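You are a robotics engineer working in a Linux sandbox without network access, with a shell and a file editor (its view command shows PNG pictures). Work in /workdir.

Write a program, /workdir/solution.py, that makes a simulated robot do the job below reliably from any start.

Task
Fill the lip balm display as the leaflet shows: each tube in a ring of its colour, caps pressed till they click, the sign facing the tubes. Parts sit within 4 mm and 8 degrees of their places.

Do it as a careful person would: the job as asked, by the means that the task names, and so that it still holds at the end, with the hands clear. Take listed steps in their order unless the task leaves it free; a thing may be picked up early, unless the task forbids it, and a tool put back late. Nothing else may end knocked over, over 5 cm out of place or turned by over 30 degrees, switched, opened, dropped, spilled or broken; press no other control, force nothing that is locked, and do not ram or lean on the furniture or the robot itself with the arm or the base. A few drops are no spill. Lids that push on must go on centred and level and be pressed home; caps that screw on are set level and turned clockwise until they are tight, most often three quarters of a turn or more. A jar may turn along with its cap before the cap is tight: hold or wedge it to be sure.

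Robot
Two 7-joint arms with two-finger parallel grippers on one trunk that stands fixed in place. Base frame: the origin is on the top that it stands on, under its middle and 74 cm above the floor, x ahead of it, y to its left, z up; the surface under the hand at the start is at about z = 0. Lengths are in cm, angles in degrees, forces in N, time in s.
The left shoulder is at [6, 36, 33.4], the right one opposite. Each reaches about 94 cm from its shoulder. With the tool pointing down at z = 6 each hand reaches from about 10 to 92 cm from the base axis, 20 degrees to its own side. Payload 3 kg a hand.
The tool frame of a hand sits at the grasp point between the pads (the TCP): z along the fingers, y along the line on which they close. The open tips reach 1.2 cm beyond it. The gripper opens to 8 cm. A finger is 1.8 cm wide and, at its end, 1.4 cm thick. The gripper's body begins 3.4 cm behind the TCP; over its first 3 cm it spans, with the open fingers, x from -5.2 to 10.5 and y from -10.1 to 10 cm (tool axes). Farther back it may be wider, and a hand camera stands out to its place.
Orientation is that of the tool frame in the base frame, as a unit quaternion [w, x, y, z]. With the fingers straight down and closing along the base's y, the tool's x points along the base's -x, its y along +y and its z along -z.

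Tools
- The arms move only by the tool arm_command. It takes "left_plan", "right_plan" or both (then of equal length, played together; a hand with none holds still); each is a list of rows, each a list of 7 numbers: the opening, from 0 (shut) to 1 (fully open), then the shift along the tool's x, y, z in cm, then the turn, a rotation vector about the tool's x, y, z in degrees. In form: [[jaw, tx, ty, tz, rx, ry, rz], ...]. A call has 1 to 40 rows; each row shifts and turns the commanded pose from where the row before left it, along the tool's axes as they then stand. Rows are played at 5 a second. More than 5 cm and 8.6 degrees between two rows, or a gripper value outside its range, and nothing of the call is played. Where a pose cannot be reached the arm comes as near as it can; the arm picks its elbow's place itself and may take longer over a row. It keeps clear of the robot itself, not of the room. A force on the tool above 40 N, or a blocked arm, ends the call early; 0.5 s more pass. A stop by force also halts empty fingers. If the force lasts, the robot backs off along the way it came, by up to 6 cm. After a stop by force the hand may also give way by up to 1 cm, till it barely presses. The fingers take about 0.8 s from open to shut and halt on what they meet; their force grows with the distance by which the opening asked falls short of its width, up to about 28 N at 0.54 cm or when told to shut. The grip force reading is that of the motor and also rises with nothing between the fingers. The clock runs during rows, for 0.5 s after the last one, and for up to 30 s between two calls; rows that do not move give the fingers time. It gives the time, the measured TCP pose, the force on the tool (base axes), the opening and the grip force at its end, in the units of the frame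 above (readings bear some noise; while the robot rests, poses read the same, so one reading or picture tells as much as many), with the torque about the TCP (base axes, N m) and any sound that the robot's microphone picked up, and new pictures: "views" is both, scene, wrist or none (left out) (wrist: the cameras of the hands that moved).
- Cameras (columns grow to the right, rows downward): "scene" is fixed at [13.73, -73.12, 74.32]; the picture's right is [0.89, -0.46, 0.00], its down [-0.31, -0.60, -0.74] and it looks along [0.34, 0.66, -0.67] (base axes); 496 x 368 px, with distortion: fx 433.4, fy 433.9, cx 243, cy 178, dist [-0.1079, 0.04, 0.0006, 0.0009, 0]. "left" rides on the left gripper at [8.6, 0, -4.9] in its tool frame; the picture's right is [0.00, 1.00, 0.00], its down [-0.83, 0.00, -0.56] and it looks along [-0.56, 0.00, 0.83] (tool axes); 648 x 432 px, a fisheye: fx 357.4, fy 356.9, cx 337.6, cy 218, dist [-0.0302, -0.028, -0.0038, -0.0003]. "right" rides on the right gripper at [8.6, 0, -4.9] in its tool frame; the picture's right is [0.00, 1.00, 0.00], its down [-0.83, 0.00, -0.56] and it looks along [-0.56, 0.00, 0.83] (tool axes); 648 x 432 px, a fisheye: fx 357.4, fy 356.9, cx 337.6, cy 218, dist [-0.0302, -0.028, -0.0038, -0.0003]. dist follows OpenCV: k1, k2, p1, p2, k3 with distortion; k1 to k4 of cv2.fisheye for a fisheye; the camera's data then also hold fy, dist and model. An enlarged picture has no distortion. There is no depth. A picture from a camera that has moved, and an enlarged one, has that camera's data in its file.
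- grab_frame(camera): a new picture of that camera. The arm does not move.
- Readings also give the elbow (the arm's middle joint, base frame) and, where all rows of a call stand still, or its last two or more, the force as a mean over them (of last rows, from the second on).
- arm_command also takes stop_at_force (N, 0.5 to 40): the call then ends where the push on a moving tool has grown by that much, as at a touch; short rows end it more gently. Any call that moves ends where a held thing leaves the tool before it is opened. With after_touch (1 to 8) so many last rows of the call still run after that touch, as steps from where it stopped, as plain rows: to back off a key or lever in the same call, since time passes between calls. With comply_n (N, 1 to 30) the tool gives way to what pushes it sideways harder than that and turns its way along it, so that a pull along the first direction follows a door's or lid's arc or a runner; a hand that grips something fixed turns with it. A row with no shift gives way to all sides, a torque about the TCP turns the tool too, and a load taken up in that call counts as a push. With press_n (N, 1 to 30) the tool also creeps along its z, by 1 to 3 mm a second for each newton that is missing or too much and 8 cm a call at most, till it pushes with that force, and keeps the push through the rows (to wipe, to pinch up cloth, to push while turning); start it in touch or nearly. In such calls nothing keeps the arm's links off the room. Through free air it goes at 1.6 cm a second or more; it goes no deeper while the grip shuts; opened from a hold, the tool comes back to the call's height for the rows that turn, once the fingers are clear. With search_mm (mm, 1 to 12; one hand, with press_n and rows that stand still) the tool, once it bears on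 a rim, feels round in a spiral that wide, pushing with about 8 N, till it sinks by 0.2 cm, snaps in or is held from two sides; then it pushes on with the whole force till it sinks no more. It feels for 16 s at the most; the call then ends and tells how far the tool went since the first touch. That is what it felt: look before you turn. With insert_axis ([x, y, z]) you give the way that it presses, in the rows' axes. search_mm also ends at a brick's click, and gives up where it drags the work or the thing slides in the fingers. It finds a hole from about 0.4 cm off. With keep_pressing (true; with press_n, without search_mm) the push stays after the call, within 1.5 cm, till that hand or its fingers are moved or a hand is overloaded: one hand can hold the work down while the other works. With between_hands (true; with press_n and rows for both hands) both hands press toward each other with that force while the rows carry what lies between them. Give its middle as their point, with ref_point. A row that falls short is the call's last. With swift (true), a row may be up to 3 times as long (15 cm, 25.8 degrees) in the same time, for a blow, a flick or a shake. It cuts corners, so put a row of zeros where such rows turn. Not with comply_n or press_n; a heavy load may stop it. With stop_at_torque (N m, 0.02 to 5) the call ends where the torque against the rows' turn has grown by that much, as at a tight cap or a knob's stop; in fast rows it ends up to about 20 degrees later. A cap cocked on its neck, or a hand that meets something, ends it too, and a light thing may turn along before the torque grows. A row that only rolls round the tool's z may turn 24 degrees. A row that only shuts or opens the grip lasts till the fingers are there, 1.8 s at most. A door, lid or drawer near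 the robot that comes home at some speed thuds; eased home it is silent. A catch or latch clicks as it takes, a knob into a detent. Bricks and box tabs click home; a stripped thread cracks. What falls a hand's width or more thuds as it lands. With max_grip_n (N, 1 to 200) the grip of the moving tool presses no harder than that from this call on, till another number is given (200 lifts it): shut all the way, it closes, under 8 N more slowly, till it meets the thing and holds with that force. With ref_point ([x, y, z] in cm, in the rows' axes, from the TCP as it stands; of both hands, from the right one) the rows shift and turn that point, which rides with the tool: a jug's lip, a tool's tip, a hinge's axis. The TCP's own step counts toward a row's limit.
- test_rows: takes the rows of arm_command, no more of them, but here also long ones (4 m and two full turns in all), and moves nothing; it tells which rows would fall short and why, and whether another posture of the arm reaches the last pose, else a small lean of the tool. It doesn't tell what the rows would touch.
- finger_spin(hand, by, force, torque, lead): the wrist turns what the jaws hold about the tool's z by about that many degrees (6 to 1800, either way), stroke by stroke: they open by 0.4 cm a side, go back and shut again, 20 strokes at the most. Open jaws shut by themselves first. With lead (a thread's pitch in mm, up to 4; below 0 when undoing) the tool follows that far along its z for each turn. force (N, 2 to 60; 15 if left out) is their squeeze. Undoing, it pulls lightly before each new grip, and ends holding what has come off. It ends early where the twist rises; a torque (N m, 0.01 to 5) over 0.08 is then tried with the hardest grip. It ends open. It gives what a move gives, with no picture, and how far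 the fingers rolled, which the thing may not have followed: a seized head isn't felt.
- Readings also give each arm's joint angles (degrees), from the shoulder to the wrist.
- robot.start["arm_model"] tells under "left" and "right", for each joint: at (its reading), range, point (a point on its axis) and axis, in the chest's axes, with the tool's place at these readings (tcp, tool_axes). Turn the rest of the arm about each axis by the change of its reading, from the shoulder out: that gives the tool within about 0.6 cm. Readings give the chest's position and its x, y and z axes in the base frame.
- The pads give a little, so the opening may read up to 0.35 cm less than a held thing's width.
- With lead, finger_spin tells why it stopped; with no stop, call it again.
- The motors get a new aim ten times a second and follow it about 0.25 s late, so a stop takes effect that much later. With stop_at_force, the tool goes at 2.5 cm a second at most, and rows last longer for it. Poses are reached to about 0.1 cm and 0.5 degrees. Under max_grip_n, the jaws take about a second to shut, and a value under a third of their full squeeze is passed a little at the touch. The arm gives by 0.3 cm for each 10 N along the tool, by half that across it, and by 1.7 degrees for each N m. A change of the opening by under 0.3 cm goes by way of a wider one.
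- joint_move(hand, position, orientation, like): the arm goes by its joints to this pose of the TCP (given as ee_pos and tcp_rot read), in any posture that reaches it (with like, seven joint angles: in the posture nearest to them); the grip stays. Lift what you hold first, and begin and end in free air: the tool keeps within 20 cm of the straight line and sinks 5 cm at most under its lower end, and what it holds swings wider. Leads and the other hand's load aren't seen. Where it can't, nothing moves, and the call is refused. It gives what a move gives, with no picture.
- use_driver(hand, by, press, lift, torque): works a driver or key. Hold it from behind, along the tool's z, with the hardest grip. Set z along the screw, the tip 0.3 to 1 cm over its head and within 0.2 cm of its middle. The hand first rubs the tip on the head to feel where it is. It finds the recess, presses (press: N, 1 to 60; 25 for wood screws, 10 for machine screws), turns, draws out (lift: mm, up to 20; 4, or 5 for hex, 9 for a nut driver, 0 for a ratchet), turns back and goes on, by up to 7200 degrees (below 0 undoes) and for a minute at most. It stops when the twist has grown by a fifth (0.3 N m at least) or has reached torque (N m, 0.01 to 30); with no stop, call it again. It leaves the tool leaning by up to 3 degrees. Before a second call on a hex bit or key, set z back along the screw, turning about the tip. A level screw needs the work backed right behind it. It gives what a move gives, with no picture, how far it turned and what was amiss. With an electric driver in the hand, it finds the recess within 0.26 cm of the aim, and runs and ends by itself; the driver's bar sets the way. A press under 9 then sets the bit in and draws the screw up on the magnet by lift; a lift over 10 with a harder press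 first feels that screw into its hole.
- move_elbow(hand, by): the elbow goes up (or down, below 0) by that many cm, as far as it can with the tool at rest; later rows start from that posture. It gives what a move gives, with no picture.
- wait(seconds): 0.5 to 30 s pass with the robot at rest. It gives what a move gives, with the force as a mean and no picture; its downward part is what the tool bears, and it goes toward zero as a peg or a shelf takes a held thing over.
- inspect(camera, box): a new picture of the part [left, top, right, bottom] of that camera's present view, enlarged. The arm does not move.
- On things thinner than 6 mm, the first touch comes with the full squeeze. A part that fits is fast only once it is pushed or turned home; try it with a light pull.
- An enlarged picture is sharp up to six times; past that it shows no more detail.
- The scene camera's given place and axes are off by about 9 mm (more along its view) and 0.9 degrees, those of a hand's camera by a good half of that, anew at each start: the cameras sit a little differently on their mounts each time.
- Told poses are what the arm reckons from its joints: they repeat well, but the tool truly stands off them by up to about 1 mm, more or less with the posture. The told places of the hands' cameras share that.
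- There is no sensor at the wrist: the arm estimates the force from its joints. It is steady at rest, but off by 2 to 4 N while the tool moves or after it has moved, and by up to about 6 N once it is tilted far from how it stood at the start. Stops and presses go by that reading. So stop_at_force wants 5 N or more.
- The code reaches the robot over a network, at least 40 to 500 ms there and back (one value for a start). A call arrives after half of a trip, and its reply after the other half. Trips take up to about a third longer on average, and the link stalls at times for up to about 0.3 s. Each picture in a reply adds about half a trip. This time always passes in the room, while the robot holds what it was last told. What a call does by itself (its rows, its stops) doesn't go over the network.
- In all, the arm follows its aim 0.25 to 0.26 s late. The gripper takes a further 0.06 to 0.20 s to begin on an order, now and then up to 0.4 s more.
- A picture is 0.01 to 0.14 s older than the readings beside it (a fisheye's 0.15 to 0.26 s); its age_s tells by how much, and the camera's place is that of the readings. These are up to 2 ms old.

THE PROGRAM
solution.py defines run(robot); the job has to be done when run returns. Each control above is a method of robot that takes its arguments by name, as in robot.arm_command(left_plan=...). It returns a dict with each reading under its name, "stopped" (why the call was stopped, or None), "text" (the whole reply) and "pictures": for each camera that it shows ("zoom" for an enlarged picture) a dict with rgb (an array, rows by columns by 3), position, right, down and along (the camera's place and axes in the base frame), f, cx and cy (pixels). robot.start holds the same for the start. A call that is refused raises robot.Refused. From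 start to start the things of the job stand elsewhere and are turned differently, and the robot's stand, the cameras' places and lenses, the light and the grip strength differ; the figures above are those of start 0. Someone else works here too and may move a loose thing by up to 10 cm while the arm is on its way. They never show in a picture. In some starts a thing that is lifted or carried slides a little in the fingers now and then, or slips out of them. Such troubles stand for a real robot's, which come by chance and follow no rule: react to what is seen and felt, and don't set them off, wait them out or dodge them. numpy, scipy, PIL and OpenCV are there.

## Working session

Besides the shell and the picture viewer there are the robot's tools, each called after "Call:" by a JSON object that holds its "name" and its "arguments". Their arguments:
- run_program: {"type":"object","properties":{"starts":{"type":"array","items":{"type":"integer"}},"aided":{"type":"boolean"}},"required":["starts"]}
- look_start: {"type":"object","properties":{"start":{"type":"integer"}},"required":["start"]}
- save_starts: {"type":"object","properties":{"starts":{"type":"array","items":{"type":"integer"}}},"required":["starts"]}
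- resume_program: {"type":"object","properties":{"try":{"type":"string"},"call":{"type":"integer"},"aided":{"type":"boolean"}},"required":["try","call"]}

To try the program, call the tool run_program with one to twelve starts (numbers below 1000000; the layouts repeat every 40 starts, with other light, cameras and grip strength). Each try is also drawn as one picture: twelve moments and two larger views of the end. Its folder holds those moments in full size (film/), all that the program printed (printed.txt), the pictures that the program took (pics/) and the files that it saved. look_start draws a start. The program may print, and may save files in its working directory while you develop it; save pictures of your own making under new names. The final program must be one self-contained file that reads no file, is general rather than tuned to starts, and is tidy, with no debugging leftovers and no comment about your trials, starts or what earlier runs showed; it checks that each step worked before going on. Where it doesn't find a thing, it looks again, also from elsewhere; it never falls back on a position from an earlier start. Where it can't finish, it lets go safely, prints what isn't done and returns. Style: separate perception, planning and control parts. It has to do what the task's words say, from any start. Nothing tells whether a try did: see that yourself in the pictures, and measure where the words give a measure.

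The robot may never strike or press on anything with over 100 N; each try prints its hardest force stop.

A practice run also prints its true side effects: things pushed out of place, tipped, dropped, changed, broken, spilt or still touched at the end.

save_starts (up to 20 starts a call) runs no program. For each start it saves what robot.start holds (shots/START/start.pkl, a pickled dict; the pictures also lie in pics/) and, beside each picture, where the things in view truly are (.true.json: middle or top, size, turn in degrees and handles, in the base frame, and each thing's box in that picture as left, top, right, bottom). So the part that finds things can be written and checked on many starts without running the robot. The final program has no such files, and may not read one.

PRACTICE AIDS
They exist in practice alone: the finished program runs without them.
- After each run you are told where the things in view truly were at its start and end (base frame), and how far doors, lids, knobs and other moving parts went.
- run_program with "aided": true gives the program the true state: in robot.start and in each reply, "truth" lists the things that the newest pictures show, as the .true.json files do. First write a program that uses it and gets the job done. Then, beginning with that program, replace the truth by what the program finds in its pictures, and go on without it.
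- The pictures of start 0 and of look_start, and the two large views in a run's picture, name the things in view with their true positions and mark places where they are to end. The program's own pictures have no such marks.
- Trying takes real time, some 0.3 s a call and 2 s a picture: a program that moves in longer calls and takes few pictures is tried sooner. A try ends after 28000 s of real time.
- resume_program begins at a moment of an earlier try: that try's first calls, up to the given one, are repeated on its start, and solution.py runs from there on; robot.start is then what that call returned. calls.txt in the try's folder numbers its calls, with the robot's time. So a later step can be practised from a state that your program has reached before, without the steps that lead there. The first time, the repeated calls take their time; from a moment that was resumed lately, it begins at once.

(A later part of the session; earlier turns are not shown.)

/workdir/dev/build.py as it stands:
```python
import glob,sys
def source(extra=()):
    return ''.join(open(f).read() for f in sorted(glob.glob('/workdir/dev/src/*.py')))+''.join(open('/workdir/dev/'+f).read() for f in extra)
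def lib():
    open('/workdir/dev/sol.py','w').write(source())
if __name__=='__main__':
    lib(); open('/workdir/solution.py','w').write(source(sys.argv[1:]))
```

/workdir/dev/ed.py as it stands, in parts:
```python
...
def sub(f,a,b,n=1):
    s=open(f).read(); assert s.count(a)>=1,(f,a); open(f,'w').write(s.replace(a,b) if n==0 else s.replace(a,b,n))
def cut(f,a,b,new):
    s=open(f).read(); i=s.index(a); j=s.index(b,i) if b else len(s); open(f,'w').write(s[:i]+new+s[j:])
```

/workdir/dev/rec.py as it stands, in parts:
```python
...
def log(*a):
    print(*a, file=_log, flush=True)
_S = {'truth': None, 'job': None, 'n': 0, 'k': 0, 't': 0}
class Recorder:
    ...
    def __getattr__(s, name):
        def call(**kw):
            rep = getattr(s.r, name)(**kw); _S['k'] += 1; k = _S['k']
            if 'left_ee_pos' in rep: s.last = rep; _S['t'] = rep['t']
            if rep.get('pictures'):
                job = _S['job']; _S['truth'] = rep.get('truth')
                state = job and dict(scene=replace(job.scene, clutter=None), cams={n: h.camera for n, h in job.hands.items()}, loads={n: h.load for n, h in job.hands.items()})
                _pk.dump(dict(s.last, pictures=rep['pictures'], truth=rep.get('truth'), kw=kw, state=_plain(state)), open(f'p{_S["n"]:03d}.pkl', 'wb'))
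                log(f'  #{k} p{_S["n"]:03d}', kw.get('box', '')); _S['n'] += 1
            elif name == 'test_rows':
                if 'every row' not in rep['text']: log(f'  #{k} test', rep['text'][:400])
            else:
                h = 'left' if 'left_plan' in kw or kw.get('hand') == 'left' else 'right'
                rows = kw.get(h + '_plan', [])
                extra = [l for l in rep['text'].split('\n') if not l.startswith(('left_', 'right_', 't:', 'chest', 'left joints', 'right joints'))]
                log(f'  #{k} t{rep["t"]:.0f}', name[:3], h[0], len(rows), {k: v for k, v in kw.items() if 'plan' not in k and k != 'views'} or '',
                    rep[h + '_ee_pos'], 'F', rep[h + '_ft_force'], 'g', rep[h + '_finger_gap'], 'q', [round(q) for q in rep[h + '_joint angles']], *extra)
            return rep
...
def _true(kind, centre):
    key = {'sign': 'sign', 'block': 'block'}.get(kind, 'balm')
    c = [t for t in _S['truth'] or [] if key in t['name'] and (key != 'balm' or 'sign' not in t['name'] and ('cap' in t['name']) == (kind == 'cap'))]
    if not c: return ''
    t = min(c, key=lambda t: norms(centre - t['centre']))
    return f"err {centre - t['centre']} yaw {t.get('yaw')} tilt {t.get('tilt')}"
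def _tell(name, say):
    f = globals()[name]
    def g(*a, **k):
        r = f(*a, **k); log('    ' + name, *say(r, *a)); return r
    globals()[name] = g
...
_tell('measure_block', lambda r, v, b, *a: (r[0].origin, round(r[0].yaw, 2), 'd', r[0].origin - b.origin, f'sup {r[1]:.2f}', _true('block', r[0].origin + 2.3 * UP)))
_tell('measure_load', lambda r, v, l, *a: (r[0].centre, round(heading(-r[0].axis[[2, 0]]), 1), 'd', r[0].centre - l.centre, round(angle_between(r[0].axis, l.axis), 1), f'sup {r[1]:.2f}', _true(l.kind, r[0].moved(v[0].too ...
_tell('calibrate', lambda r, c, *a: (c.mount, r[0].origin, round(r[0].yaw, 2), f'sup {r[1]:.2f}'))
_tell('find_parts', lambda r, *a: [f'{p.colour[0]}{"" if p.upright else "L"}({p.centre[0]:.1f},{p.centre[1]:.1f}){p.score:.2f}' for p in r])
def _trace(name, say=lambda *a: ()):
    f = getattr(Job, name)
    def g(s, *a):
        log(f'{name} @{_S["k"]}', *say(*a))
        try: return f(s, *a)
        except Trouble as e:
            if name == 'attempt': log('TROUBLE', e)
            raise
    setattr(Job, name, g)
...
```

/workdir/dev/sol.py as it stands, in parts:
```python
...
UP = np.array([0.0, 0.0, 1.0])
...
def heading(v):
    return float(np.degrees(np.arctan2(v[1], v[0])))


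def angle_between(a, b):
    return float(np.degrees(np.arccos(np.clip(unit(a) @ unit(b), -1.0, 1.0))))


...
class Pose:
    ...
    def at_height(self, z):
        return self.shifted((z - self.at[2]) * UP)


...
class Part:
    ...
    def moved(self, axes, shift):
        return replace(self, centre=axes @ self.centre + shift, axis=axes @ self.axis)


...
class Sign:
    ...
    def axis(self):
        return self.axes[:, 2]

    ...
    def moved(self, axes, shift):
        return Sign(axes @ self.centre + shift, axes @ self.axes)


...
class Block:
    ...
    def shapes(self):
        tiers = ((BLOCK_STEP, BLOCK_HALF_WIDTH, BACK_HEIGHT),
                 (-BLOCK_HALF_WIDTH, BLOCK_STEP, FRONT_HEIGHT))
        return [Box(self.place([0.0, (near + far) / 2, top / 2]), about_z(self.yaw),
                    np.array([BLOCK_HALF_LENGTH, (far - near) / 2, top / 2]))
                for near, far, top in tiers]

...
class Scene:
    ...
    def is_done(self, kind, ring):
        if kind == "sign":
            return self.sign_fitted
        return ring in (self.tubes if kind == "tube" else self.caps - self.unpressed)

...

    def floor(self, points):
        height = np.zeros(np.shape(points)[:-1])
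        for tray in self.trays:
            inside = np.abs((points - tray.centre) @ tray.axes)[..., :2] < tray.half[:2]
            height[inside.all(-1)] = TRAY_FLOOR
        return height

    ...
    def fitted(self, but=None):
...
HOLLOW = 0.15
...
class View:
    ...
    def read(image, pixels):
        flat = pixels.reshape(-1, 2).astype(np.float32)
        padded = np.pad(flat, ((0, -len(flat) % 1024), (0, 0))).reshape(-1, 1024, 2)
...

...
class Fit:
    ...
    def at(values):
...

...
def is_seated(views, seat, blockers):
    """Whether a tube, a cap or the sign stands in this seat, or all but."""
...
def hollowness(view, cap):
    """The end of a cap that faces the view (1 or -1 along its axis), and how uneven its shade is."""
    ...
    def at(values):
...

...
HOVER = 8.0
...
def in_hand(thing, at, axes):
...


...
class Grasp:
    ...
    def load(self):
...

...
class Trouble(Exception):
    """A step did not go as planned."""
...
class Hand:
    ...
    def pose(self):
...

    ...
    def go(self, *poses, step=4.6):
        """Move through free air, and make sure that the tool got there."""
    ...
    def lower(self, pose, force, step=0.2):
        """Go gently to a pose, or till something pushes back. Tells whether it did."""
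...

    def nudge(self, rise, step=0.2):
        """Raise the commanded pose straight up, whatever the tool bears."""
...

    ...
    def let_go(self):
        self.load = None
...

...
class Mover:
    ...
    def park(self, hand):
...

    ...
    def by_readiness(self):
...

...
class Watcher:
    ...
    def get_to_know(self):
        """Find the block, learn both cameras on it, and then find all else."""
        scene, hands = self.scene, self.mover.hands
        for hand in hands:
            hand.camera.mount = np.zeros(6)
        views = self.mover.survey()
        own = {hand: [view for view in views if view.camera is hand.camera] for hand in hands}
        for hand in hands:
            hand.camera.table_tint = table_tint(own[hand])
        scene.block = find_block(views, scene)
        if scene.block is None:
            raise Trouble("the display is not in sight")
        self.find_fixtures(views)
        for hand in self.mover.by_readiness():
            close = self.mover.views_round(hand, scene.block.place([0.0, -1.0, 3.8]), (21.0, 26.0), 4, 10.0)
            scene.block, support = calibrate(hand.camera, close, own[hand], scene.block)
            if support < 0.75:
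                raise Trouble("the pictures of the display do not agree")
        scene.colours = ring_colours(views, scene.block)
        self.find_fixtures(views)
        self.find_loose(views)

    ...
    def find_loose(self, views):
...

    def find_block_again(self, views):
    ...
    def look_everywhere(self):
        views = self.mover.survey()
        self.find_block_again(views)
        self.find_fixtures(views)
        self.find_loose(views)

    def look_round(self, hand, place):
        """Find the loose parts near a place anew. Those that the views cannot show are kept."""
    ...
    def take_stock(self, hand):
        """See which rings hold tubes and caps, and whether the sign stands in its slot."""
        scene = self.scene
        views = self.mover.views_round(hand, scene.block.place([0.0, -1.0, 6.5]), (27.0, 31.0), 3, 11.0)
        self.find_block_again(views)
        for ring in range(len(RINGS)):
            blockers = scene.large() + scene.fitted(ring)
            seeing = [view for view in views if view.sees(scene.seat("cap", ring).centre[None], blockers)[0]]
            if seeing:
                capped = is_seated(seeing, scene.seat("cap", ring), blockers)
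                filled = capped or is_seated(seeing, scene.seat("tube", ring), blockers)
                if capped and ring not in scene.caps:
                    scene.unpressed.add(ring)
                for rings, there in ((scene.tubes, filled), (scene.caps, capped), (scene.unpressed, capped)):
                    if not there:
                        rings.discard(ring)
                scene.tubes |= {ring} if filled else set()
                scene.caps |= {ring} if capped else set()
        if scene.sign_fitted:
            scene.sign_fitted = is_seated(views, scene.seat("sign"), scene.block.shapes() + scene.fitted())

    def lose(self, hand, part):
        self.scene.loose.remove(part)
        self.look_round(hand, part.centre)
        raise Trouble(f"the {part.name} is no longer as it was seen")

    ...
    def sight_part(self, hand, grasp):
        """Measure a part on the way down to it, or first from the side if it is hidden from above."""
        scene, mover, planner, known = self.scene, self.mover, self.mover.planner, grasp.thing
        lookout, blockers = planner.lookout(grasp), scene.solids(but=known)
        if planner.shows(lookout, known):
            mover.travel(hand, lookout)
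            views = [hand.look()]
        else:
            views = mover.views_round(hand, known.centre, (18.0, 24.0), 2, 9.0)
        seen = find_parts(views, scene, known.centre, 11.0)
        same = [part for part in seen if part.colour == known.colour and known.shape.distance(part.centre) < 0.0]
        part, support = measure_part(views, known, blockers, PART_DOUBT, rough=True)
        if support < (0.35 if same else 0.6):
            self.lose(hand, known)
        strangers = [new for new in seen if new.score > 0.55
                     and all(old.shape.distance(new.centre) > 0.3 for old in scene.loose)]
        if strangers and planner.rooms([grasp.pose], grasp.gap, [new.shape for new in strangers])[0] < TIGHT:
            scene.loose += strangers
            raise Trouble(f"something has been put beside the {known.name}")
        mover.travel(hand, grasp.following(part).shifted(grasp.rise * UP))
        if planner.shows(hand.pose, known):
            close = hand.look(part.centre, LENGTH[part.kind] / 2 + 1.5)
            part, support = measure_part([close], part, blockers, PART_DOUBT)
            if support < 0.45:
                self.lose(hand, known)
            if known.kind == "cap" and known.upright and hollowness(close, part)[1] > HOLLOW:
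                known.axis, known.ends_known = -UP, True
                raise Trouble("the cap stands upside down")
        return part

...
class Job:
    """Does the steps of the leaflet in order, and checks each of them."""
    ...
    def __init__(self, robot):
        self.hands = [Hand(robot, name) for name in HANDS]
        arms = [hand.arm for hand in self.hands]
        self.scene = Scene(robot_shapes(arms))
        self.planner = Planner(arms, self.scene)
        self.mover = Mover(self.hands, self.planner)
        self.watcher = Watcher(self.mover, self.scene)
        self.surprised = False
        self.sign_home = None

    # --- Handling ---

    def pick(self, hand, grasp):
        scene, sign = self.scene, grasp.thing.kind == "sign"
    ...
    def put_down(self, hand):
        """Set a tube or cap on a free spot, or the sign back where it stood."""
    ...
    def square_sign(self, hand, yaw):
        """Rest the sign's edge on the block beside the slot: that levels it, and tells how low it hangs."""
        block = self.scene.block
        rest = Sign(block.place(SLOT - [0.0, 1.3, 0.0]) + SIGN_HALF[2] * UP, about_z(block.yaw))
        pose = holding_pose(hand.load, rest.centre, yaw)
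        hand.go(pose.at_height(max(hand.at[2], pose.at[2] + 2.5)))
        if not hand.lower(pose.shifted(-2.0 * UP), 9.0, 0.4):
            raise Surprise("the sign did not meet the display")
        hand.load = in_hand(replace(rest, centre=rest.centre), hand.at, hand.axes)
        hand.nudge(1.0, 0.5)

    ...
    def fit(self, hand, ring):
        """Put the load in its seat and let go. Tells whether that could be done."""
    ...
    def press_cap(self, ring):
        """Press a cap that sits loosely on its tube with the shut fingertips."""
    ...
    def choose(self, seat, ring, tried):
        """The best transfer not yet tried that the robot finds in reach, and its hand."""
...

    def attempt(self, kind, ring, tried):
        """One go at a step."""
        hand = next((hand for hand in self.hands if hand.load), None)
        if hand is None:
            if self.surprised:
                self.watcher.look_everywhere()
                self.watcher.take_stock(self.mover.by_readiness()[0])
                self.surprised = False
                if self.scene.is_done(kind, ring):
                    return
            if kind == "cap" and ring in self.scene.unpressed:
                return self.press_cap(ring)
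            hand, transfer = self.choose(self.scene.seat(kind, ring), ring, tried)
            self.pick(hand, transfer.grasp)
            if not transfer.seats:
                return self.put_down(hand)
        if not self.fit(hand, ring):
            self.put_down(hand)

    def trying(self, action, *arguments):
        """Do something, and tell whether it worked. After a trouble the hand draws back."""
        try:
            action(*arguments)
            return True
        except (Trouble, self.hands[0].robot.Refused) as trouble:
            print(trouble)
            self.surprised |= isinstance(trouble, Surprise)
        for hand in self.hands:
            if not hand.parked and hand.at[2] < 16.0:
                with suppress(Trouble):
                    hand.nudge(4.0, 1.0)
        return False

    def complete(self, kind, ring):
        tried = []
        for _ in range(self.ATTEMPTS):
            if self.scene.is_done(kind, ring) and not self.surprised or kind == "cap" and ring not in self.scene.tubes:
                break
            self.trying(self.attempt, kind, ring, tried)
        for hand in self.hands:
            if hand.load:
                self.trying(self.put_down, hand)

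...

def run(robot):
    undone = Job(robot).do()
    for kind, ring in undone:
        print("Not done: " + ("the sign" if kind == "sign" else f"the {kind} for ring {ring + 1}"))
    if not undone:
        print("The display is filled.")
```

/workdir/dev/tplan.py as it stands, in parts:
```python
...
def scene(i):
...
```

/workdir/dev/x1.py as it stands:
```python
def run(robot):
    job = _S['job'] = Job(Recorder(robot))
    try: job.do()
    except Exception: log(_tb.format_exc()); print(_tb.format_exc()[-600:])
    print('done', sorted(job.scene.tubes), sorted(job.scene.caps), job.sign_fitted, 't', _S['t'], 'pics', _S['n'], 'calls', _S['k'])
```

```bash
cd /workdir/dev && sed -n '330,640p' src/2_perception.py; cat rp.py
```

```text
    """The end of a cap that faces the view (1 or -1 along its axis), and how uneven its shade is."""
    end = np.sign((view.eye - cap.centre) @ cap.axis)
    first, second = np.linalg.svd(cap.axis[None])[2][1:]
    middle = cap.centre + end * cap.axis * LENGTH["cap"] / 2
    disc = np.vstack([circle(middle, first, second, radius, 24)[0] for radius in (0.15, 0.3, 0.45, 0.55)])
    dark, light = np.percentile(view.sample(view.tone, disc)[:, 2], (5, 95))
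    return end, light - dark


# --- The block ------------------------------------------------------------------

def find_block(views, scene):
    """The block by its pattern of coloured rings on white, or None."""
    masks = [view.open_to(scene.robot) for view in views]
    local = np.moveaxis(np.mgrid[-52:53, -52:53], 0, -1) * Grid.STEP
    maps = {z: [mosaic(views, masks, name, z)[0].astype(np.float32) for name in ("ring", "white")]
            for z in (BACK_HEIGHT, FRONT_HEIGHT)}
    best = (0.0, None)
    for yaw in np.arange(0.0, 360.0, 4.0):
        uv = local @ about_z(yaw)[:2, :2]
        to_ring = np.linalg.norm(uv[:, :, None] - RINGS[:, :2], axis=-1).min(-1)
        top = (np.abs(uv) < [BLOCK_HALF_LENGTH, BLOCK_HALF_WIDTH]).all(-1)
        score = 0.0
        for z, tier in ((BACK_HEIGHT, uv[..., 1] > BLOCK_STEP), (FRONT_HEIGHT, uv[..., 1] < BLOCK_STEP)):
            for image, where in zip(maps[z], (to_ring < RING_RADIUS, top & (to_ring > 1.6))):
                kernel = (where & tier).astype(np.float32) / where.sum()
                score = score + 0.5 * cv2.filter2D(image, -1, kernel, borderType=cv2.BORDER_CONSTANT)
        if score.max() > best[0]:
            cell = np.unravel_index(score.argmax(), Grid.SHAPE)
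            best = (score.max(), Block(np.array([*Grid.point(cell), 0.0]), wrap(yaw)))
    return best[1] if best[0] > 0.55 else None


def measure_block(views, block, blockers, rough=False, fine=False):
    """The block as the rings' outer edges place it, and how well they agree."""
    reaches = (0.7, 0.5, 0.3, 0.2, 0.1, 0.06) if rough else (0.3, 0.2, 0.1, 0.06)
    fit = fit_outline(views, ring_outline, [*block.origin, block.yaw],
                      [0.3, 0.3, 0.01, 0.1] if fine else [1.0, 1.0, 0.1, 5.0], blockers, reaches, "pallor")
    return Block(fit.values[:3], fit.values[3]), fit.support


def ring_colours(views, block):
    colours = []
    for centre in block.place(RINGS):
        points = circle(centre, *np.eye(3)[:2], 0.9 * RING_RADIUS, 24)[0]
        colours.append(max(COLOURS, key=lambda c: sum(v.sample(v.shade(c), points).sum() for v in views)))
    return colours


def calibrate(camera, close_views, far_views, block):
    """Find how the camera sits on its hand from views of the rings.

    Gives the block, and how well the close views agree with it.
    """
    def outline(values, view):
        camera.mount = values[4:]
        view.remount()
        return ring_outline(values, view)

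    values, doubt = [*block.origin, block.yaw, *np.zeros(6)], [1.0, 1.0, 0.1, 5.0] + [0.5] * 3 + [1.0] * 3
    close = fit_outline(close_views, outline, values, doubt, [], (1.1, 1.0, 0.7, 0.5, 0.3, 0.2, 0.1, 0.06), "pallor")
    values = fit_outline(close_views + far_views, outline, close.values, doubt, [], (0.5, 0.3, 0.2, 0.1, 0.06),
                         "pallor").values
    camera.mount = values[4:]
    for view in close_views + far_views:
        view.remount()
    return Block(values[:3], values[3]), close.support


# --- The sign -------------------------------------------------------------------

def sign_outline(sign, eye, across=5):
    """The sign's edges that show from eye, and the rim of its flower."""
    local_eye = (eye - sign.centre) @ sign.axes
    pieces = []
    for k, first, second in product(range(3), (-1, 1), (-1, 1)):
        i, j = (k + 1) % 3, (k + 2) % 3
        line = np.zeros((across if k == 1 else 30, 3))
        line[:, k] = np.linspace(-1.0, 1.0, len(line)) * (0.5 if k == 1 else 0.95)
        line[:, i], line[:, j] = first, second
        shown = first * local_eye[i] > SIGN_HALF[i] or second * local_eye[j] > SIGN_HALF[j]
        pieces.append((line * SIGN_HALF, np.tile(np.eye(3)[k], (len(line), 1)), np.full(len(line), shown)))
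    flower = circle(np.array([0.0, -SIGN_HALF[1], FLOWER_HEIGHT]), *np.eye(3)[::2], FLOWER_RADIUS, 32)
    pieces.append((*flower, np.full(32, unit(local_eye)[1] < -0.2)))
    points, tangents, facing = (np.concatenate(arrays) for arrays in zip(*pieces))
    return sign.centre + points @ sign.axes.T, tangents @ sign.axes.T, facing


def edge_field(views, masks, z):
    """At each cell of a level, the edge that the views agree on, as a complex number of twice its angle."""
    plane = Grid.plane(z)
    total, count = np.zeros(Grid.SHAPE, complex), np.zeros(Grid.SHAPE)
    for view, mask in zip(views, masks):
        level = view.sample(np.dstack([cv2.GaussianBlur(view.tone, (0, 0), 1.5), mask]), plane)
        along_x, along_y = np.gradient(level[..., :3], axis=(0, 1))
        square = ((along_y - 1j * along_x) ** 2).sum(-1)
        total += level[..., 3] * square / (np.abs(square) + 0.04 ** 2)
        count += level[..., 3]
    return total / (count + 1.5)


def find_sign(views, scene):
    """The standing sign by its top edge, or None. Its cream side is the front."""
    known = scene.robot + scene.block.shapes() + scene.fitted()
    masks = [view.open_to(known) for view in views]
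    level = TRAY_FLOOR + SIGN_HALF[2]
    edges = edge_field(views, masks, level + SIGN_HALF[2])
    local = np.moveaxis(np.mgrid[-34:35, -34:35], 0, -1) * Grid.STEP
    yaws, scores = np.arange(0.0, 180.0, 3.0), []
    for yaw in yaws:
        along, across = np.moveaxis(np.abs(local @ about_z(yaw)[:2, :2]), -1, 0)
        kernel = ramp(across, 0.4, 0.15) * np.select([along < SIGN_HALF[0], along < SIGN_HALF[0] + 1.5], [1.0, -1.0])
        aligned = (edges * np.exp(-2j * np.radians(yaw))).real.astype(np.float32)
        scores.append(cv2.filter2D(aligned, -1, kernel / kernel.clip(0).sum(), borderType=cv2.BORDER_CONSTANT))
    best, turn = np.max(scores, axis=0), np.argmax(scores, axis=0)
    peaks = sorted(map(tuple, np.argwhere(best == ndimage.maximum_filter(best, 17))), key=lambda cell: -best[cell])
    face = lattice(np.arange(-6.0, 6.1, 1.0), [-SIGN_HALF[1]], np.arange(-2.0, 5.6, 1.0))

    def cream(sign):
        points = sign.centre + face @ sign.axes.T
        weights = [ramp(unit(sign.centre - view.eye) @ sign.axes[:, 1], 0.1, 0.3) * view.sample(mask, points)
                   for view, mask in zip(views, masks)]
        fits = [view.sample(np.maximum(view.shade("cream"), view.shade("white")), points) for view in views]
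        return np.sum(np.multiply(weights, fits)) / (np.sum(weights) + 10.0)

    found = []
    for cell in peaks[:4]:
        sides = [Sign(np.array([*Grid.point(cell), level]), about_z(yaws[turn[cell]] + flip)) for flip in (0.0, 180.0)]
        sign, support = measure_sign(views, max(sides, key=cream), known, rough=True)
        if support > 0.45 and cream(sign) > 0.15:
            found.append((support + best[cell], sign))
    return max(found, key=lambda pair: pair[0])[1] if found else None


def measure_sign(views, sign, blockers, rough=False):
    def at(values):
        return Sign(values[:3], about_z(values[3]))

    fit = fit_outline(views, lambda values, view: sign_outline(at(values), view.eye), [*sign.centre, sign.yaw],
                      [0.5, 0.5, 0.1, 2.0], blockers + [sign.holder()],
                      (0.7, 0.4, 0.25, 0.15) if rough else (0.25, 0.15, 0.08, 0.06))
    return at(fit.values), fit.support


# --- Trays, leaflet and clutter ---------------------------------------------------

def largest_patch(mask):
    labels, count = ndimage.label(mask)
    return labels == np.argmax(np.bincount(labels.ravel())[1:]) + 1 if count else mask


def find_trays(views, scene):
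    masks = [view.open_to(scene.large()) for view in views]
    trays = []
    for name in ("yellow", "brown"):
        fits = (mosaic(views, masks, name, TRAY_RIM)[0] > 0.5).astype(np.uint8)
        patch = largest_patch(cv2.morphologyEx(fits, cv2.MORPH_OPEN, Grid.disc(0.8)))
        if patch.sum() * Grid.STEP ** 2 > 100.0:
            centre, size, angle = cv2.minAreaRect(Grid.point(np.argwhere(patch)).astype(np.float32))
            trays.append(Box(np.array([*centre, 0.0]), about_z(angle), np.array([*size, 2 * TRAY_FLOOR]) / 2))
    return trays


def find_leaflet(views, scene):
    """The leaning leaflet, from the straight line where its white face meets the table."""
    masks = [view.open_to(scene.large()) for view in views]
    white, count = mosaic(views, masks, "white", 0.0)
    white = cv2.morphologyEx(((white > 0.5) & (count > 0.5)).astype(np.uint8), cv2.MORPH_OPEN, Grid.disc(0.6))
    bare = (mosaic(views, masks, "wood", 0.0)[0] > 0.5).astype(np.float32)
    behind = cv2.blur(white.astype(np.float32), (1, 16), anchor=(0, 0))
    before = cv2.blur(bare, (1, 6), anchor=(0, 5))
    border = (white[1:] > white[:-1]) & (behind[1:] > 0.7) & (before[:-1] > 0.5)
    points = Grid.point(np.argwhere(border) + [0.5, 0.0])
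    if len(points) < 40:
        return None
    lines = [(yaw, points @ direction(yaw)[:2]) for yaw in np.arange(-20.0, 20.1, 0.5)]
    votes = [(np.abs(depth[:, None] - depth) < 0.3) for _, depth in lines]
    k = int(np.argmax([v.sum(1).max() for v in votes]))
    yaw, depth = lines[k]
    on_line = votes[k][votes[k].sum(1).argmax()]
    if on_line.sum() < 40:
        return None
    axes = about_z(yaw)
    across = spread(Grid.LOW[1], Grid.HIGH[1], Grid.STEP)
    strip = np.stack([np.full_like(across, depth[on_line].mean() + 0.8), across, 0 * across], 1) @ axes.T
    stretch = ndimage.binary_closing((white > 0)[Grid.cell(strip)] | (count < 0.5)[Grid.cell(strip)], np.ones(12))
    labels = ndimage.label(stretch)[0]
    votes = labels[np.clip(np.searchsorted(across, points[on_line] @ axes[:2, 1]), 0, len(across) - 1)]
    ends = across[labels == np.bincount(votes[votes > 0], minlength=2).argmax()][[0, -1]]
    foot = axes @ [depth[on_line].mean(), ends.mean(), 0.0]
    half = np.array([7.0, np.ptp(ends) / 2 + 0.5, LEAFLET_LENGTH / 2])
    axes = axes @ about_y(LEAFLET_LEAN)
    return Box(foot + axes @ (half * [1, 0, 1]), axes, half)


def find_clutter(views, scene):
    """Cells where no view shows the bare table or a tray's floor behind."""
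    masks = [view.open_to(scene.large() + scene.fitted() + [p.shape for p in scene.loose], 0.2) for view in views]
    footprints, below = [], True
    for z in Clutter.LEVELS:
        plane = Grid.plane(z - 0.3)
        bare, count = np.zeros(Grid.SHAPE), np.zeros(Grid.SHAPE)
        for view, mask in zip(views, masks):
            ground = np.minimum(view.shade("wood") + view.shade("yellow") + view.shade("brown"), 1.0)
            values = view.sample(np.dstack([ground * mask, mask]), plane)
            bare += values[..., 0]
            count += values[..., 1]
        taken = ((count > 1.5) & (bare < 0.25 * count) & below).astype(np.uint8)
        below = cv2.morphologyEx(taken, cv2.MORPH_OPEN, Grid.disc(0.1 + 0.25 * z)) > 0
        footprints.append(below)
    return Clutter(footprints)


# --- Tubes and caps -----------------------------------------------------------------

def silhouette_score(views, masks, kind, colour, centres, axes):
    """How well parts at these places stand out from their ground on all sides, from 0 to 1."""
    tube, margin = kind == "tube", 0.22
    half = (BODY_LENGTH if tube else LENGTH[kind]) / 2
    bodies = centres + axes * (half - LENGTH[kind] / 2)
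    stations = np.linspace(-0.4 if tube else -0.75, 0.75, 4)
    pattern = np.array([(0.0, side, t, 0.0) for side in (-1, 1) for t in stations]
                       + [(-end * np.cos(a), np.sin(a), end, 1.0) for end in (-1, 1)
                          for a in np.radians([-60.0, -20.0, 20.0, 60.0])])
    total, count = np.zeros(len(centres)), np.zeros(len(centres))
    for view, mask in zip(views, masks):
        sight = unit(view.eye - bodies)
        facing = (sight * axes).sum(1, keepdims=True)
        toward = unit(sight - facing * axes + 1e-6)
        frame = np.stack([toward * np.sign(facing), np.cross(axes, toward), axes], 1)
        layers = np.dstack([view.shade(colour), mask])
        inner, outer = (view.sample(layers, bodies[:, None] + (pattern[:, :3] * np.stack(
            [np.full(16, RADIUS[kind] + m)] * 2 + [half + m * pattern[:, 3]], 1)) @ frame)
                        for m in (-margin, margin))
        shown = (inner[..., 1] * outer[..., 1]).reshape(-1, 4, 4)
        weight = shown.mean(2)
        contrast = (shown * (inner[..., 0] - outer[..., 0]).reshape(-1, 4, 4)).mean(2) / (weight + 1e-6)
        needed = np.ones(4)
        if tube:
            spots = (centres + 0.6 * toward)[:, None] + axes[:, None] * np.array([0.3, 0.9, 2.0, 2.4])[:, None]
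            pallor = view.sample(view.pallor, spots)[..., 0] + 0.03
            contrast[:, 3] = ramp(pallor[:, 2:].mean(1) / pallor[:, :2].mean(1), 1.15, 1.7)
            weight, needed[2] = weight * ramp(np.abs(facing), 0.99, 0.9), 0.0
        mean = (weight * contrast).sum(1) / (weight.sum(1) + 1e-6)
        worst = (mean[:, None] + needed * weight * (contrast - mean[:, None])).min(1)
        trust = weight.mean(1) ** 2 * np.minimum(45.0 / norms(view.eye - bodies), 2.0) ** 2
        total += trust * (mean + worst) / 2
        count += trust
    return total / (count + 0.15)


def settle(views, masks, part):
    """The pose near this one whose silhouette fits best. Only a lying part may be propped up."""
    lying = not part.upright
    propped = lying and len(views) > 2
    stencil = lattice(*([-1.0, 0.0, 1.0] if free else [0.0] for free in (True, True, propped, lying, propped)))
    turn = 20.0 / LENGTH[part.kind]
    values = np.array([*part.centre, heading(part.axis), angle_between(part.axis, UP)])
    for size in (1.0, 1.0, 1.0, 0.5, 0.5, 0.25):
        trials = values + size * stencil * [0.15, 0.15, 0.15, turn, turn]
        axes, rise = direction(*trials[:, 3:].T), trials[:, 2] - part.centre[2]
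        scores = silhouette_score(views, masks, part.kind, part.colour, trials[:, :3], axes)
        scores -= 0.2 * np.abs(rise) + lying * 2.0 * np.maximum(np.abs(axes[:, 2]) * LENGTH[part.kind] / 2 - rise, 0.0)
        values = trials[np.argmax(scores - 1e-3 * np.abs(stencil).sum(1))]
    return replace(part, centre=values[:3], axis=direction(*values[3:]), score=float(scores.max()))


def find_parts(views, scene, near=None, within=np.inf):
    """All loose tubes and caps, standing or lying, that the views show."""
    known = scene.large() + scene.fitted()
    masks = [view.open_to(known) for view in views]
    plane = Grid.plane(0.0)
    area = np.min([shape.distance(plane + UP) for shape in known], axis=0) > 0.3
    if near is not None:
        area &= np.linalg.norm(plane[..., :2] - near[:2], axis=-1) < within
    trials = []
    for colour in ("white", *COLOURS):
        kind = "cap" if colour == "white" else "tube"
        for height, turns in ((LENGTH[kind] / 2, [None]), (RADIUS[kind], np.arange(0.0, 360.0, 15.0))):
            fits = mosaic(views, masks, colour, height + 0.3)[0].astype(np.float32)
            core, ground = (cv2.GaussianBlur(fits, (0, 0), sigma / Grid.STEP) for sigma in (0.3, 1.4))
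            seeds = area & (core > 0.4) & (core - ground > 0.17)
            if len(turns) > 1:
                seeds[1::2], seeds[:, 1::2] = False, False
            centres = plane[seeds] + (scene.floor(plane[seeds]) + height)[:, None] * UP
            for turn in turns[:12 if kind == "cap" else None] if seeds.any() else ():
                axis = UP if turn is None else direction(turn)
                scores = silhouette_score(views, masks, kind, colour, centres, np.tile(axis, (len(centres), 1)))
                trials += [Part(kind, colour, c, axis, s) for c, s in zip(centres, scores) if s > 0.17]
    parts = []
    while trials:
        first = max(trials, key=lambda p: p.score)
        group = [p for p in trials if p.colour == first.colour and first.shape.distance(p.centre) < 0.6]
        trials = [p for p in trials if p not in group]
        rivals = [max(kin, key=lambda p: p.score)
                  for kin in ([p for p in group if p.upright == up] for up in (True, False)) if kin]
        part = max((settle(views, masks, p) for p in rivals), key=lambda p: p.score + 0.04 * p.upright)
        if part.score > 0.2 and all(other.shape.distance(part.shape.skin(0.5)).min() > -0.3 for other in parts):
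            parts.append(part)
    return parts
import build; build.lib()
import sol
from sol import *
import pickle,time,sys,glob,re
np.set_printoptions(precision=2, suppress=True, linewidth=200)
def q2R(q): return Rotation.from_quat([*q[1:],q[0]]).as_matrix()
def unplain(o):
    if isinstance(o,tuple) and o and isinstance(o[0],str) and o[0]=='@':
        import dataclasses
        c=getattr(sol,o[1]); names={f.name for f in dataclasses.fields(c)}
        return c(**{k:unplain(v) for k,v in o[2].items() if k in names})
    if isinstance(o,dict): return {k:unplain(v) for k,v in o.items()}
    if isinstance(o,list): return [unplain(v) for v in o]
    return o
def pic(d,n,cams=None):
    r=pickle.load(open(f'/workdir/runs/{d}/p{n:03d}.pkl','rb')); st=unplain(r['state']); h=r['kw']['camera']
    v=View(list(r['pictures'].values())[0],(cams or st['cams'])[h],np.array(r[h+'_ee_pos']),q2R(r[h+'_tcp_rot']),r[h+'_finger_gap'])
    v.truth=r['truth']; v.scene=st['scene']; v.load=st['loads'][h]; v.hand=h; v.state=st; v.r=r
    return v
def overlay(v,pts,col=(255,0,0),im=None,r=1):
    im=v.picture['rgb'].copy() if im is None else im
    for p in v.project(pts): cv2.circle(im,tuple((p*16).astype(int).tolist()),int(16*r),col,-1,cv2.LINE_AA,4)
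    return im
def bright(im,top=235):
    return np.clip(im.astype(np.float32)*top/np.percentile(im,99.5),0,255).astype(np.uint8)
def sheet(ims,cols,h=400,name='v.png'):
    ims=[cv2.resize(i,(int(i.shape[1]*h/i.shape[0]),h),interpolation=cv2.INTER_AREA) for i in ims]
    rows=[np.hstack(ims[i:i+cols]) for i in range(0,len(ims),cols)]; w=max(r.shape[1] for r in rows)
    cv2.imwrite('/workdir/dev/'+name,np.vstack([np.pad(r,((0,0),(0,w-r.shape[1]),(0,0))) for r in rows])[...,::-1])
def true_part(v,near,kind):
    c=[t for t in v.truth if 'balm' in t['name'] and 'sign' not in t['name'] and ('cap' in t['name'])==(kind=='cap')]
    return min(c,key=lambda t:norms(np.array(t['centre'])-near))
def arms_of(d):
    st=pickle.load(open(f'/workdir/runs/{d}/start.pkl','rb'))
    return [Arm(h,st['arm_model'][h],np.array(st['chest position'])) for h in HANDS]
def survey_of(d,n0=0,n=25):
    s=pic(d,n).state; return [pic(d,k,s['cams']) for k in range(n0,n0+12)], s['scene']
def draw(sc,V):
    P=Grid.plane(0.); im=np.zeros(Grid.SHAPE+(3,)); n=np.zeros(Grid.SHAPE)
    for v in V:
        m=v.sample(v.open_to([]),P)*np.exp(-np.linalg.norm(P-v.eye,axis=-1)/2+20); im+=v.sample(v.picture['rgb'].astype(np.float32),P)*m[...,None]; n+=m
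    im=bright(im/(n[...,None]+1e-30))
    for k,g in enumerate(sc.clutter.gaps): im[(g<0)&(ndimage.maximum_filter(g,3)>0)]=[(0,0,255),(0,255,255),(0,255,0),(255,255,0),(255,0,0)][k]
    for s in sc.solids():
        d=s.distance(P+.6*UP); im[(d<0)&(d>-.3)]=(255,0,255)
    return np.ascontiguousarray(im[::-1,::-1])
```

```bash
cd /workdir/dev && cat ed.py && cat > e1.py <<'EOF'
from ed import *
sub(G,'''    def floor(self, points):''','''    def note_seen(self, ring, filled, capped):
        if capped and ring not in self.caps:
            self.unpressed.add(ring)
        for rings, there in ((self.tubes, filled), (self.caps, capped)):
            (rings.add if there else rings.discard)(ring)
        self.unpressed &= self.caps

    def floor(self, points):''')
sub(C,'''        self.find_fixtures(views)
        self.find_loose(views)

    def find_fixtures''','''        self.find_fixtures(views)
        self.find_loose(views)
        if scene.sign is None:
            raise Trouble("the sign is not in sight")

    def find_fixtures''')
sub(C,'''        self.find_block_again(views)
        self.find_fixtures(views)
        self.find_loose(views)
''','''        self.find_block_again(views)
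        self.take_stock(self.mover.by_readiness()[0])
        self.find_fixtures(views)
        self.find_loose(views)
''')
cut(C,'''                filled = capped or is_seated''','''    def lose(self''','''                scene.note_seen(ring, capped or is_seated(seeing, scene.seat("tube", ring), blockers), capped)
        if scene.sign_fitted:
            scene.sign_fitted = is_seated(views, scene.seat("sign"), scene.block.shapes() + scene.fitted())

''')
sub(C,'''            if known.kind == "cap" and known.upright and hollowness(close, part)[1] > HOLLOW:
                known.axis, known.ends_known = -UP, True
                raise Trouble("the cap stands upside down")
''','')
sub(C,'in_hand(replace(rest, centre=rest.centre), hand.at','in_hand(rest, hand.at')
sub(C,'''        self.sign_home = None

''','''        self.sign_home = None
        self.attempts = dict.fromkeys(self.STEPS, 0)
        self.tried = {step: [] for step in self.STEPS}

''')
cut(C,'''    def attempt(self, kind, ring, tried):''','''    def trying(self''','''    def attempt(self, kind, ring):
        """One go at a step."""
        seat = self.scene.seat(kind, ring)
        hand = next((hand for hand in self.hands if hand.load), None)
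        if hand is None:
            if kind == "cap" and ring in self.scene.unpressed:
                return self.press_cap(ring)
            hand, transfer = self.choose(seat, ring, self.tried[kind, ring])
            self.pick(hand, transfer.grasp)
            if not transfer.seats:
                return self.put_down(hand)
        if hand.load.name != seat.name or not self.fit(hand, ring):
            self.put_down(hand)

''')
cut(C,'''    def complete(self, kind, ring):''','''def run(robot)''','''    def next_step(self):
        """The first step that is still to do and has not been given up, or None."""
        return next(((kind, ring) for kind, ring in self.STEPS
                     if not self.scene.is_done(kind, ring) and self.attempts[kind, ring] < self.ATTEMPTS
                     and (kind != "cap" or ring in self.scene.tubes)), None)

    def work(self):
        """Do step after step. After a surprise, look the table over as soon as the hands are empty."""
        while True:
            if self.surprised and not any(hand.load for hand in self.hands):
                self.trying(self.watcher.look_everywhere)
                self.surprised = False
            step = self.next_step()
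            if step is None:
                return
            self.attempts[step] += 1
            self.trying(self.attempt, *step)

    def empty(self, hand):
        """Put the load away; failing that, let go of it where it first touches."""
        if not any(self.trying(self.put_down, hand) or not hand.load for _ in range(2)):
            hand.lower(hand.pose.at_height(1.0), 6.0, 0.5)
            hand.let_go()
            hand.nudge(HOVER, 1.0)

    def finish(self):
        """Look the display over, and end with both hands empty and high above the table."""
        left, right = self.hands
        for hand in self.hands:
            if hand.load:
                self.empty(hand)
        self.watcher.take_stock(right)
        self.mover.park(left)
        right.go(right.pose.at_height(max(right.at[2], 33.0)))

    def do(self):
        """Do the job. Gives the steps that are not done."""
        if any(self.trying(self.watcher.get_to_know) for _ in range(3)):
            for _ in range(3):
                self.work()
                if self.trying(self.finish) and self.next_step() is None:
                    break
                self.surprised = True
        return [step for step in self.STEPS if not self.scene.is_done(*step)]


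''')
EOF
python e1.py
python - <<'EOF'
import re
s=open('/workdir/dev/rec.py').read()
s=s.replace("cams={n: h.camera for n, h in job.hands.items()}, loads={n: h.load for n, h in job.hands.items()}","cams={h.name: h.camera for h in job.hands}, loads={h.name: h.load for h in job.hands}")
s=s.replace("_true(l.kind, r[0].moved(v[0].tool_axes, v[0].tool_at).centre), 'own', round(angle_between(v[0].tool_axes @ r[0].axis, UP), 1)))","_true(l.kind, r[0].moved(v.tool_axes, v.tool_at).centre), 'own', round(angle_between(v.tool_axes @ r[0].axis, UP), 1)))")
s=s.replace("(r[0].centre, round(heading(-r[0].axis[[2, 0]]), 1), 'd'","(r[0].centre, round(heading(-r[0].axis[[2, 0]]), 1), 'd'")
s=s[:s.index("def _trace")]+'''_tell('is_seated', lambda r, v, s, *a: (s.name, r))
_tell('hollowness', lambda r, *a: (r[0], round(float(r[1]), 2)))
def _trace(cls, name, say=lambda *a, **k: ()):
    f = getattr(cls, name)
    def g(s, *a, **k):
        log(f'{name} @{_S["k"]}', *say(*a, **k))
        return f(s, *a, **k)
    setattr(cls, name, g)
_trace(Job, 'attempt', lambda kind, ring, *a: (kind, ring))
_trace(Job, 'pick', lambda h, g: (h.name, g.thing.name, g.thing.centre, 'pose', g.pose.at, round(g.pose.yaw), g.pose.pitch, 'gap', round(g.gap, 1), 'cost', round(g.cost, 1)))
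for _n in ('fit', 'put_down', 'press_cap', 'finish', 'square_sign'): _trace(Job, _n)
for _n in ('look_round', 'look_everywhere', 'get_to_know', 'take_stock', 'check_ends', 'confirm'): _trace(Watcher, _n)
_print = print
def print(*a, **k):
    if 'file' not in k: log('PRINT', *a); a = (f'@{_S["k"]}', *a)
    _print(*a, **k)
'''
open('/workdir/dev/rec.py','w').write(s)
open('/workdir/dev/x1.py','w').write('''def run(robot):
    job = _S['job'] = Job(Recorder(robot))
    try: print('undone', job.do())
    except Exception: log(_tb.format_exc()); print(_tb.format_exc()[-600:])
    print('t', _S['t'], 'pics', _S['n'], 'calls', _S['k'])
''')
EOF
python build.py rec.py x1.py; python -m pyflakes sol.py 2>&1 | head; cat tplan.py; OMP_NUM_THREADS=1 timeout 500 python tplan.py 9 13 24
```

```text
G,P,L,C=['/workdir/dev/src/'+f for f in ('1_geometry.py','2_perception.py','3_planning.py','4_control.py')]
def sub(f,a,b,n=1):
    s=open(f).read(); assert s.count(a)>=1,(f,a); open(f,'w').write(s.replace(a,b) if n==0 else s.replace(a,b,n))
def cut(f,a,b,new):
    s=open(f).read(); i=s.index(a); j=s.index(b,i) if b else len(s); open(f,'w').write(s[:i]+new+s[j:])
python3.13: No module named pyflakes
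import build; build.lib()
from sol import *
import pickle,time,sys
from truth import things
np.set_printoptions(precision=1, suppress=True, linewidth=200)
st=pickle.load(open('/workdir/shots/0/start.pkl','rb'))
arms=[Arm(h,st['arm_model'][h],np.array(st['chest position'])) for h in HANDS]
def scene(i):
    sc=Scene(robot_shapes(arms))
    for t in things(i):
        c=np.array(t['centre'],float); n=t['name']
        if n=='display block': sc.block=Block(c*[1,1,0],t['yaw'])
        elif 'sign' in n: sc.sign=Sign(c,about_z(t.get('yaw',-90))); sc.holder=sc.sign.holder()
        elif 'leaflet' in n: pass
        elif 'cap' in n: sc.loose.append(Part('cap','white',c,UP if t.get('tilt',0)<20 else direction({2:0,4:45,5:0,25:0}.get(i,0))))
        else: sc.loose.append(Part('tube',n.split()[0],c,UP))
    sc.colours='orange purple purple orange green orange green'.split()
    if sc.sign:
        ax=about_y(LEAFLET_LEAN); half=np.array([7,21.5,15.]); foot=np.array([54.35 if max(p.centre[0] for p in sc.loose if p.centre[1]<sc.sign.centre[1]-31)>47 or sc.sign.centre[0]>41 else 49.35,sc.sign.centre[1]-52,0])
        sc.leaflet=Box(foot+ax@(half*[1,0,1]),ax,half)
        sc.trays=[Box((sc.sign.centre-7*sc.sign.axes[:,1])*[1,1,0],sc.sign.axes,np.array([10.,10.9,.5]))]
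    return sc
LOG=[];NP={}
def do(i):
    sc=scene(i); pl=Planner(arms,sc); out=[]; t0=time.time()
    for row in ROWS:
        for kind in ('tube','cap'):
            for ring in row:
                seat=sc.block.seat(ring,kind,'')
                for n in range(3):
                    c=[p for p in sc.loose if p.kind==kind and (kind=='cap' or p.colour==sc.colours[ring])]
                    if not c: out.append('?'); break
                    tr=pl.transfers(c,seat,ring,lambda t:False)
                    if not tr: out.append(f'FAIL{kind}{ring}{[p.centre for p in c]}'); sc.loose.remove(c[0]); break
                    g=tr[0].grasp; pose=tr[0].goal; sc.loose.remove(g.thing); LOG.append((i,g.arm.name,g.pose.at,g.pose.yaw,g.pose.pitch,g.gap))
                    tight='T' if g.gap<2.3 else ''
                    if tr[0].seats: out.append(f'{g.arm.name[0]}{tr[0].cost:.0f}{tight}'); NP[g.pose.pitch]=NP.get(g.pose.pitch,0)+1; break
                    q=g.load.moved(pose.axes,pose.at)
                    if q.axis[2]>.9: q=replace(q,axis=UP)
                    sc.loose.append(q); out.append(f'[{kind[0]}{ring}{tight} {g.arm.name[0]}{g.thing.centre[:2]}p{g.pose.pitch:.0f}>{pose.pitch:.0f} c{g.cost:.1f}]')
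                (sc.tubes if kind=='tube' else sc.caps).add(ring)
    if sc.sign:
        tr=pl.transfers([sc.sign],sc.block.sign_seat(),None,lambda t:False)
        out.append(f'S{tr[0].grasp.arm.name[0]}{tr[0].grasp.pose.pitch:.0f}c{tr[0].cost:.1f}' if tr else 'SIGNFAIL')
    out=[o for o in out if len(o)>2 or o[-1] in '56789']; print(i,' '.join(out),f'{time.time()-t0:.0f}s',flush=True)
if __name__=='__main__':
    for i in sys.argv[1:]: do(int(i))
    print(NP)
9 [t5 l[ 20.6 -34.5]p-40>-40 c4.7] r10 l5 Sr0c1.5 5s
13 l5 [c5 r[16.  31.3]p50>50 c8.0] [c6 r[34.9 34.9]p-20>-20 c9.0] Sl0c1.9 9s
24 l5 r5 l5 [c5 r[33.4 34. ]p-10>-10 c8.2] Sr0c1.4 10s
{0.0: 24, 10.0: 4, -10.0: 5, -20.0: 5, 30.0: 2, -30.0: 1}
```

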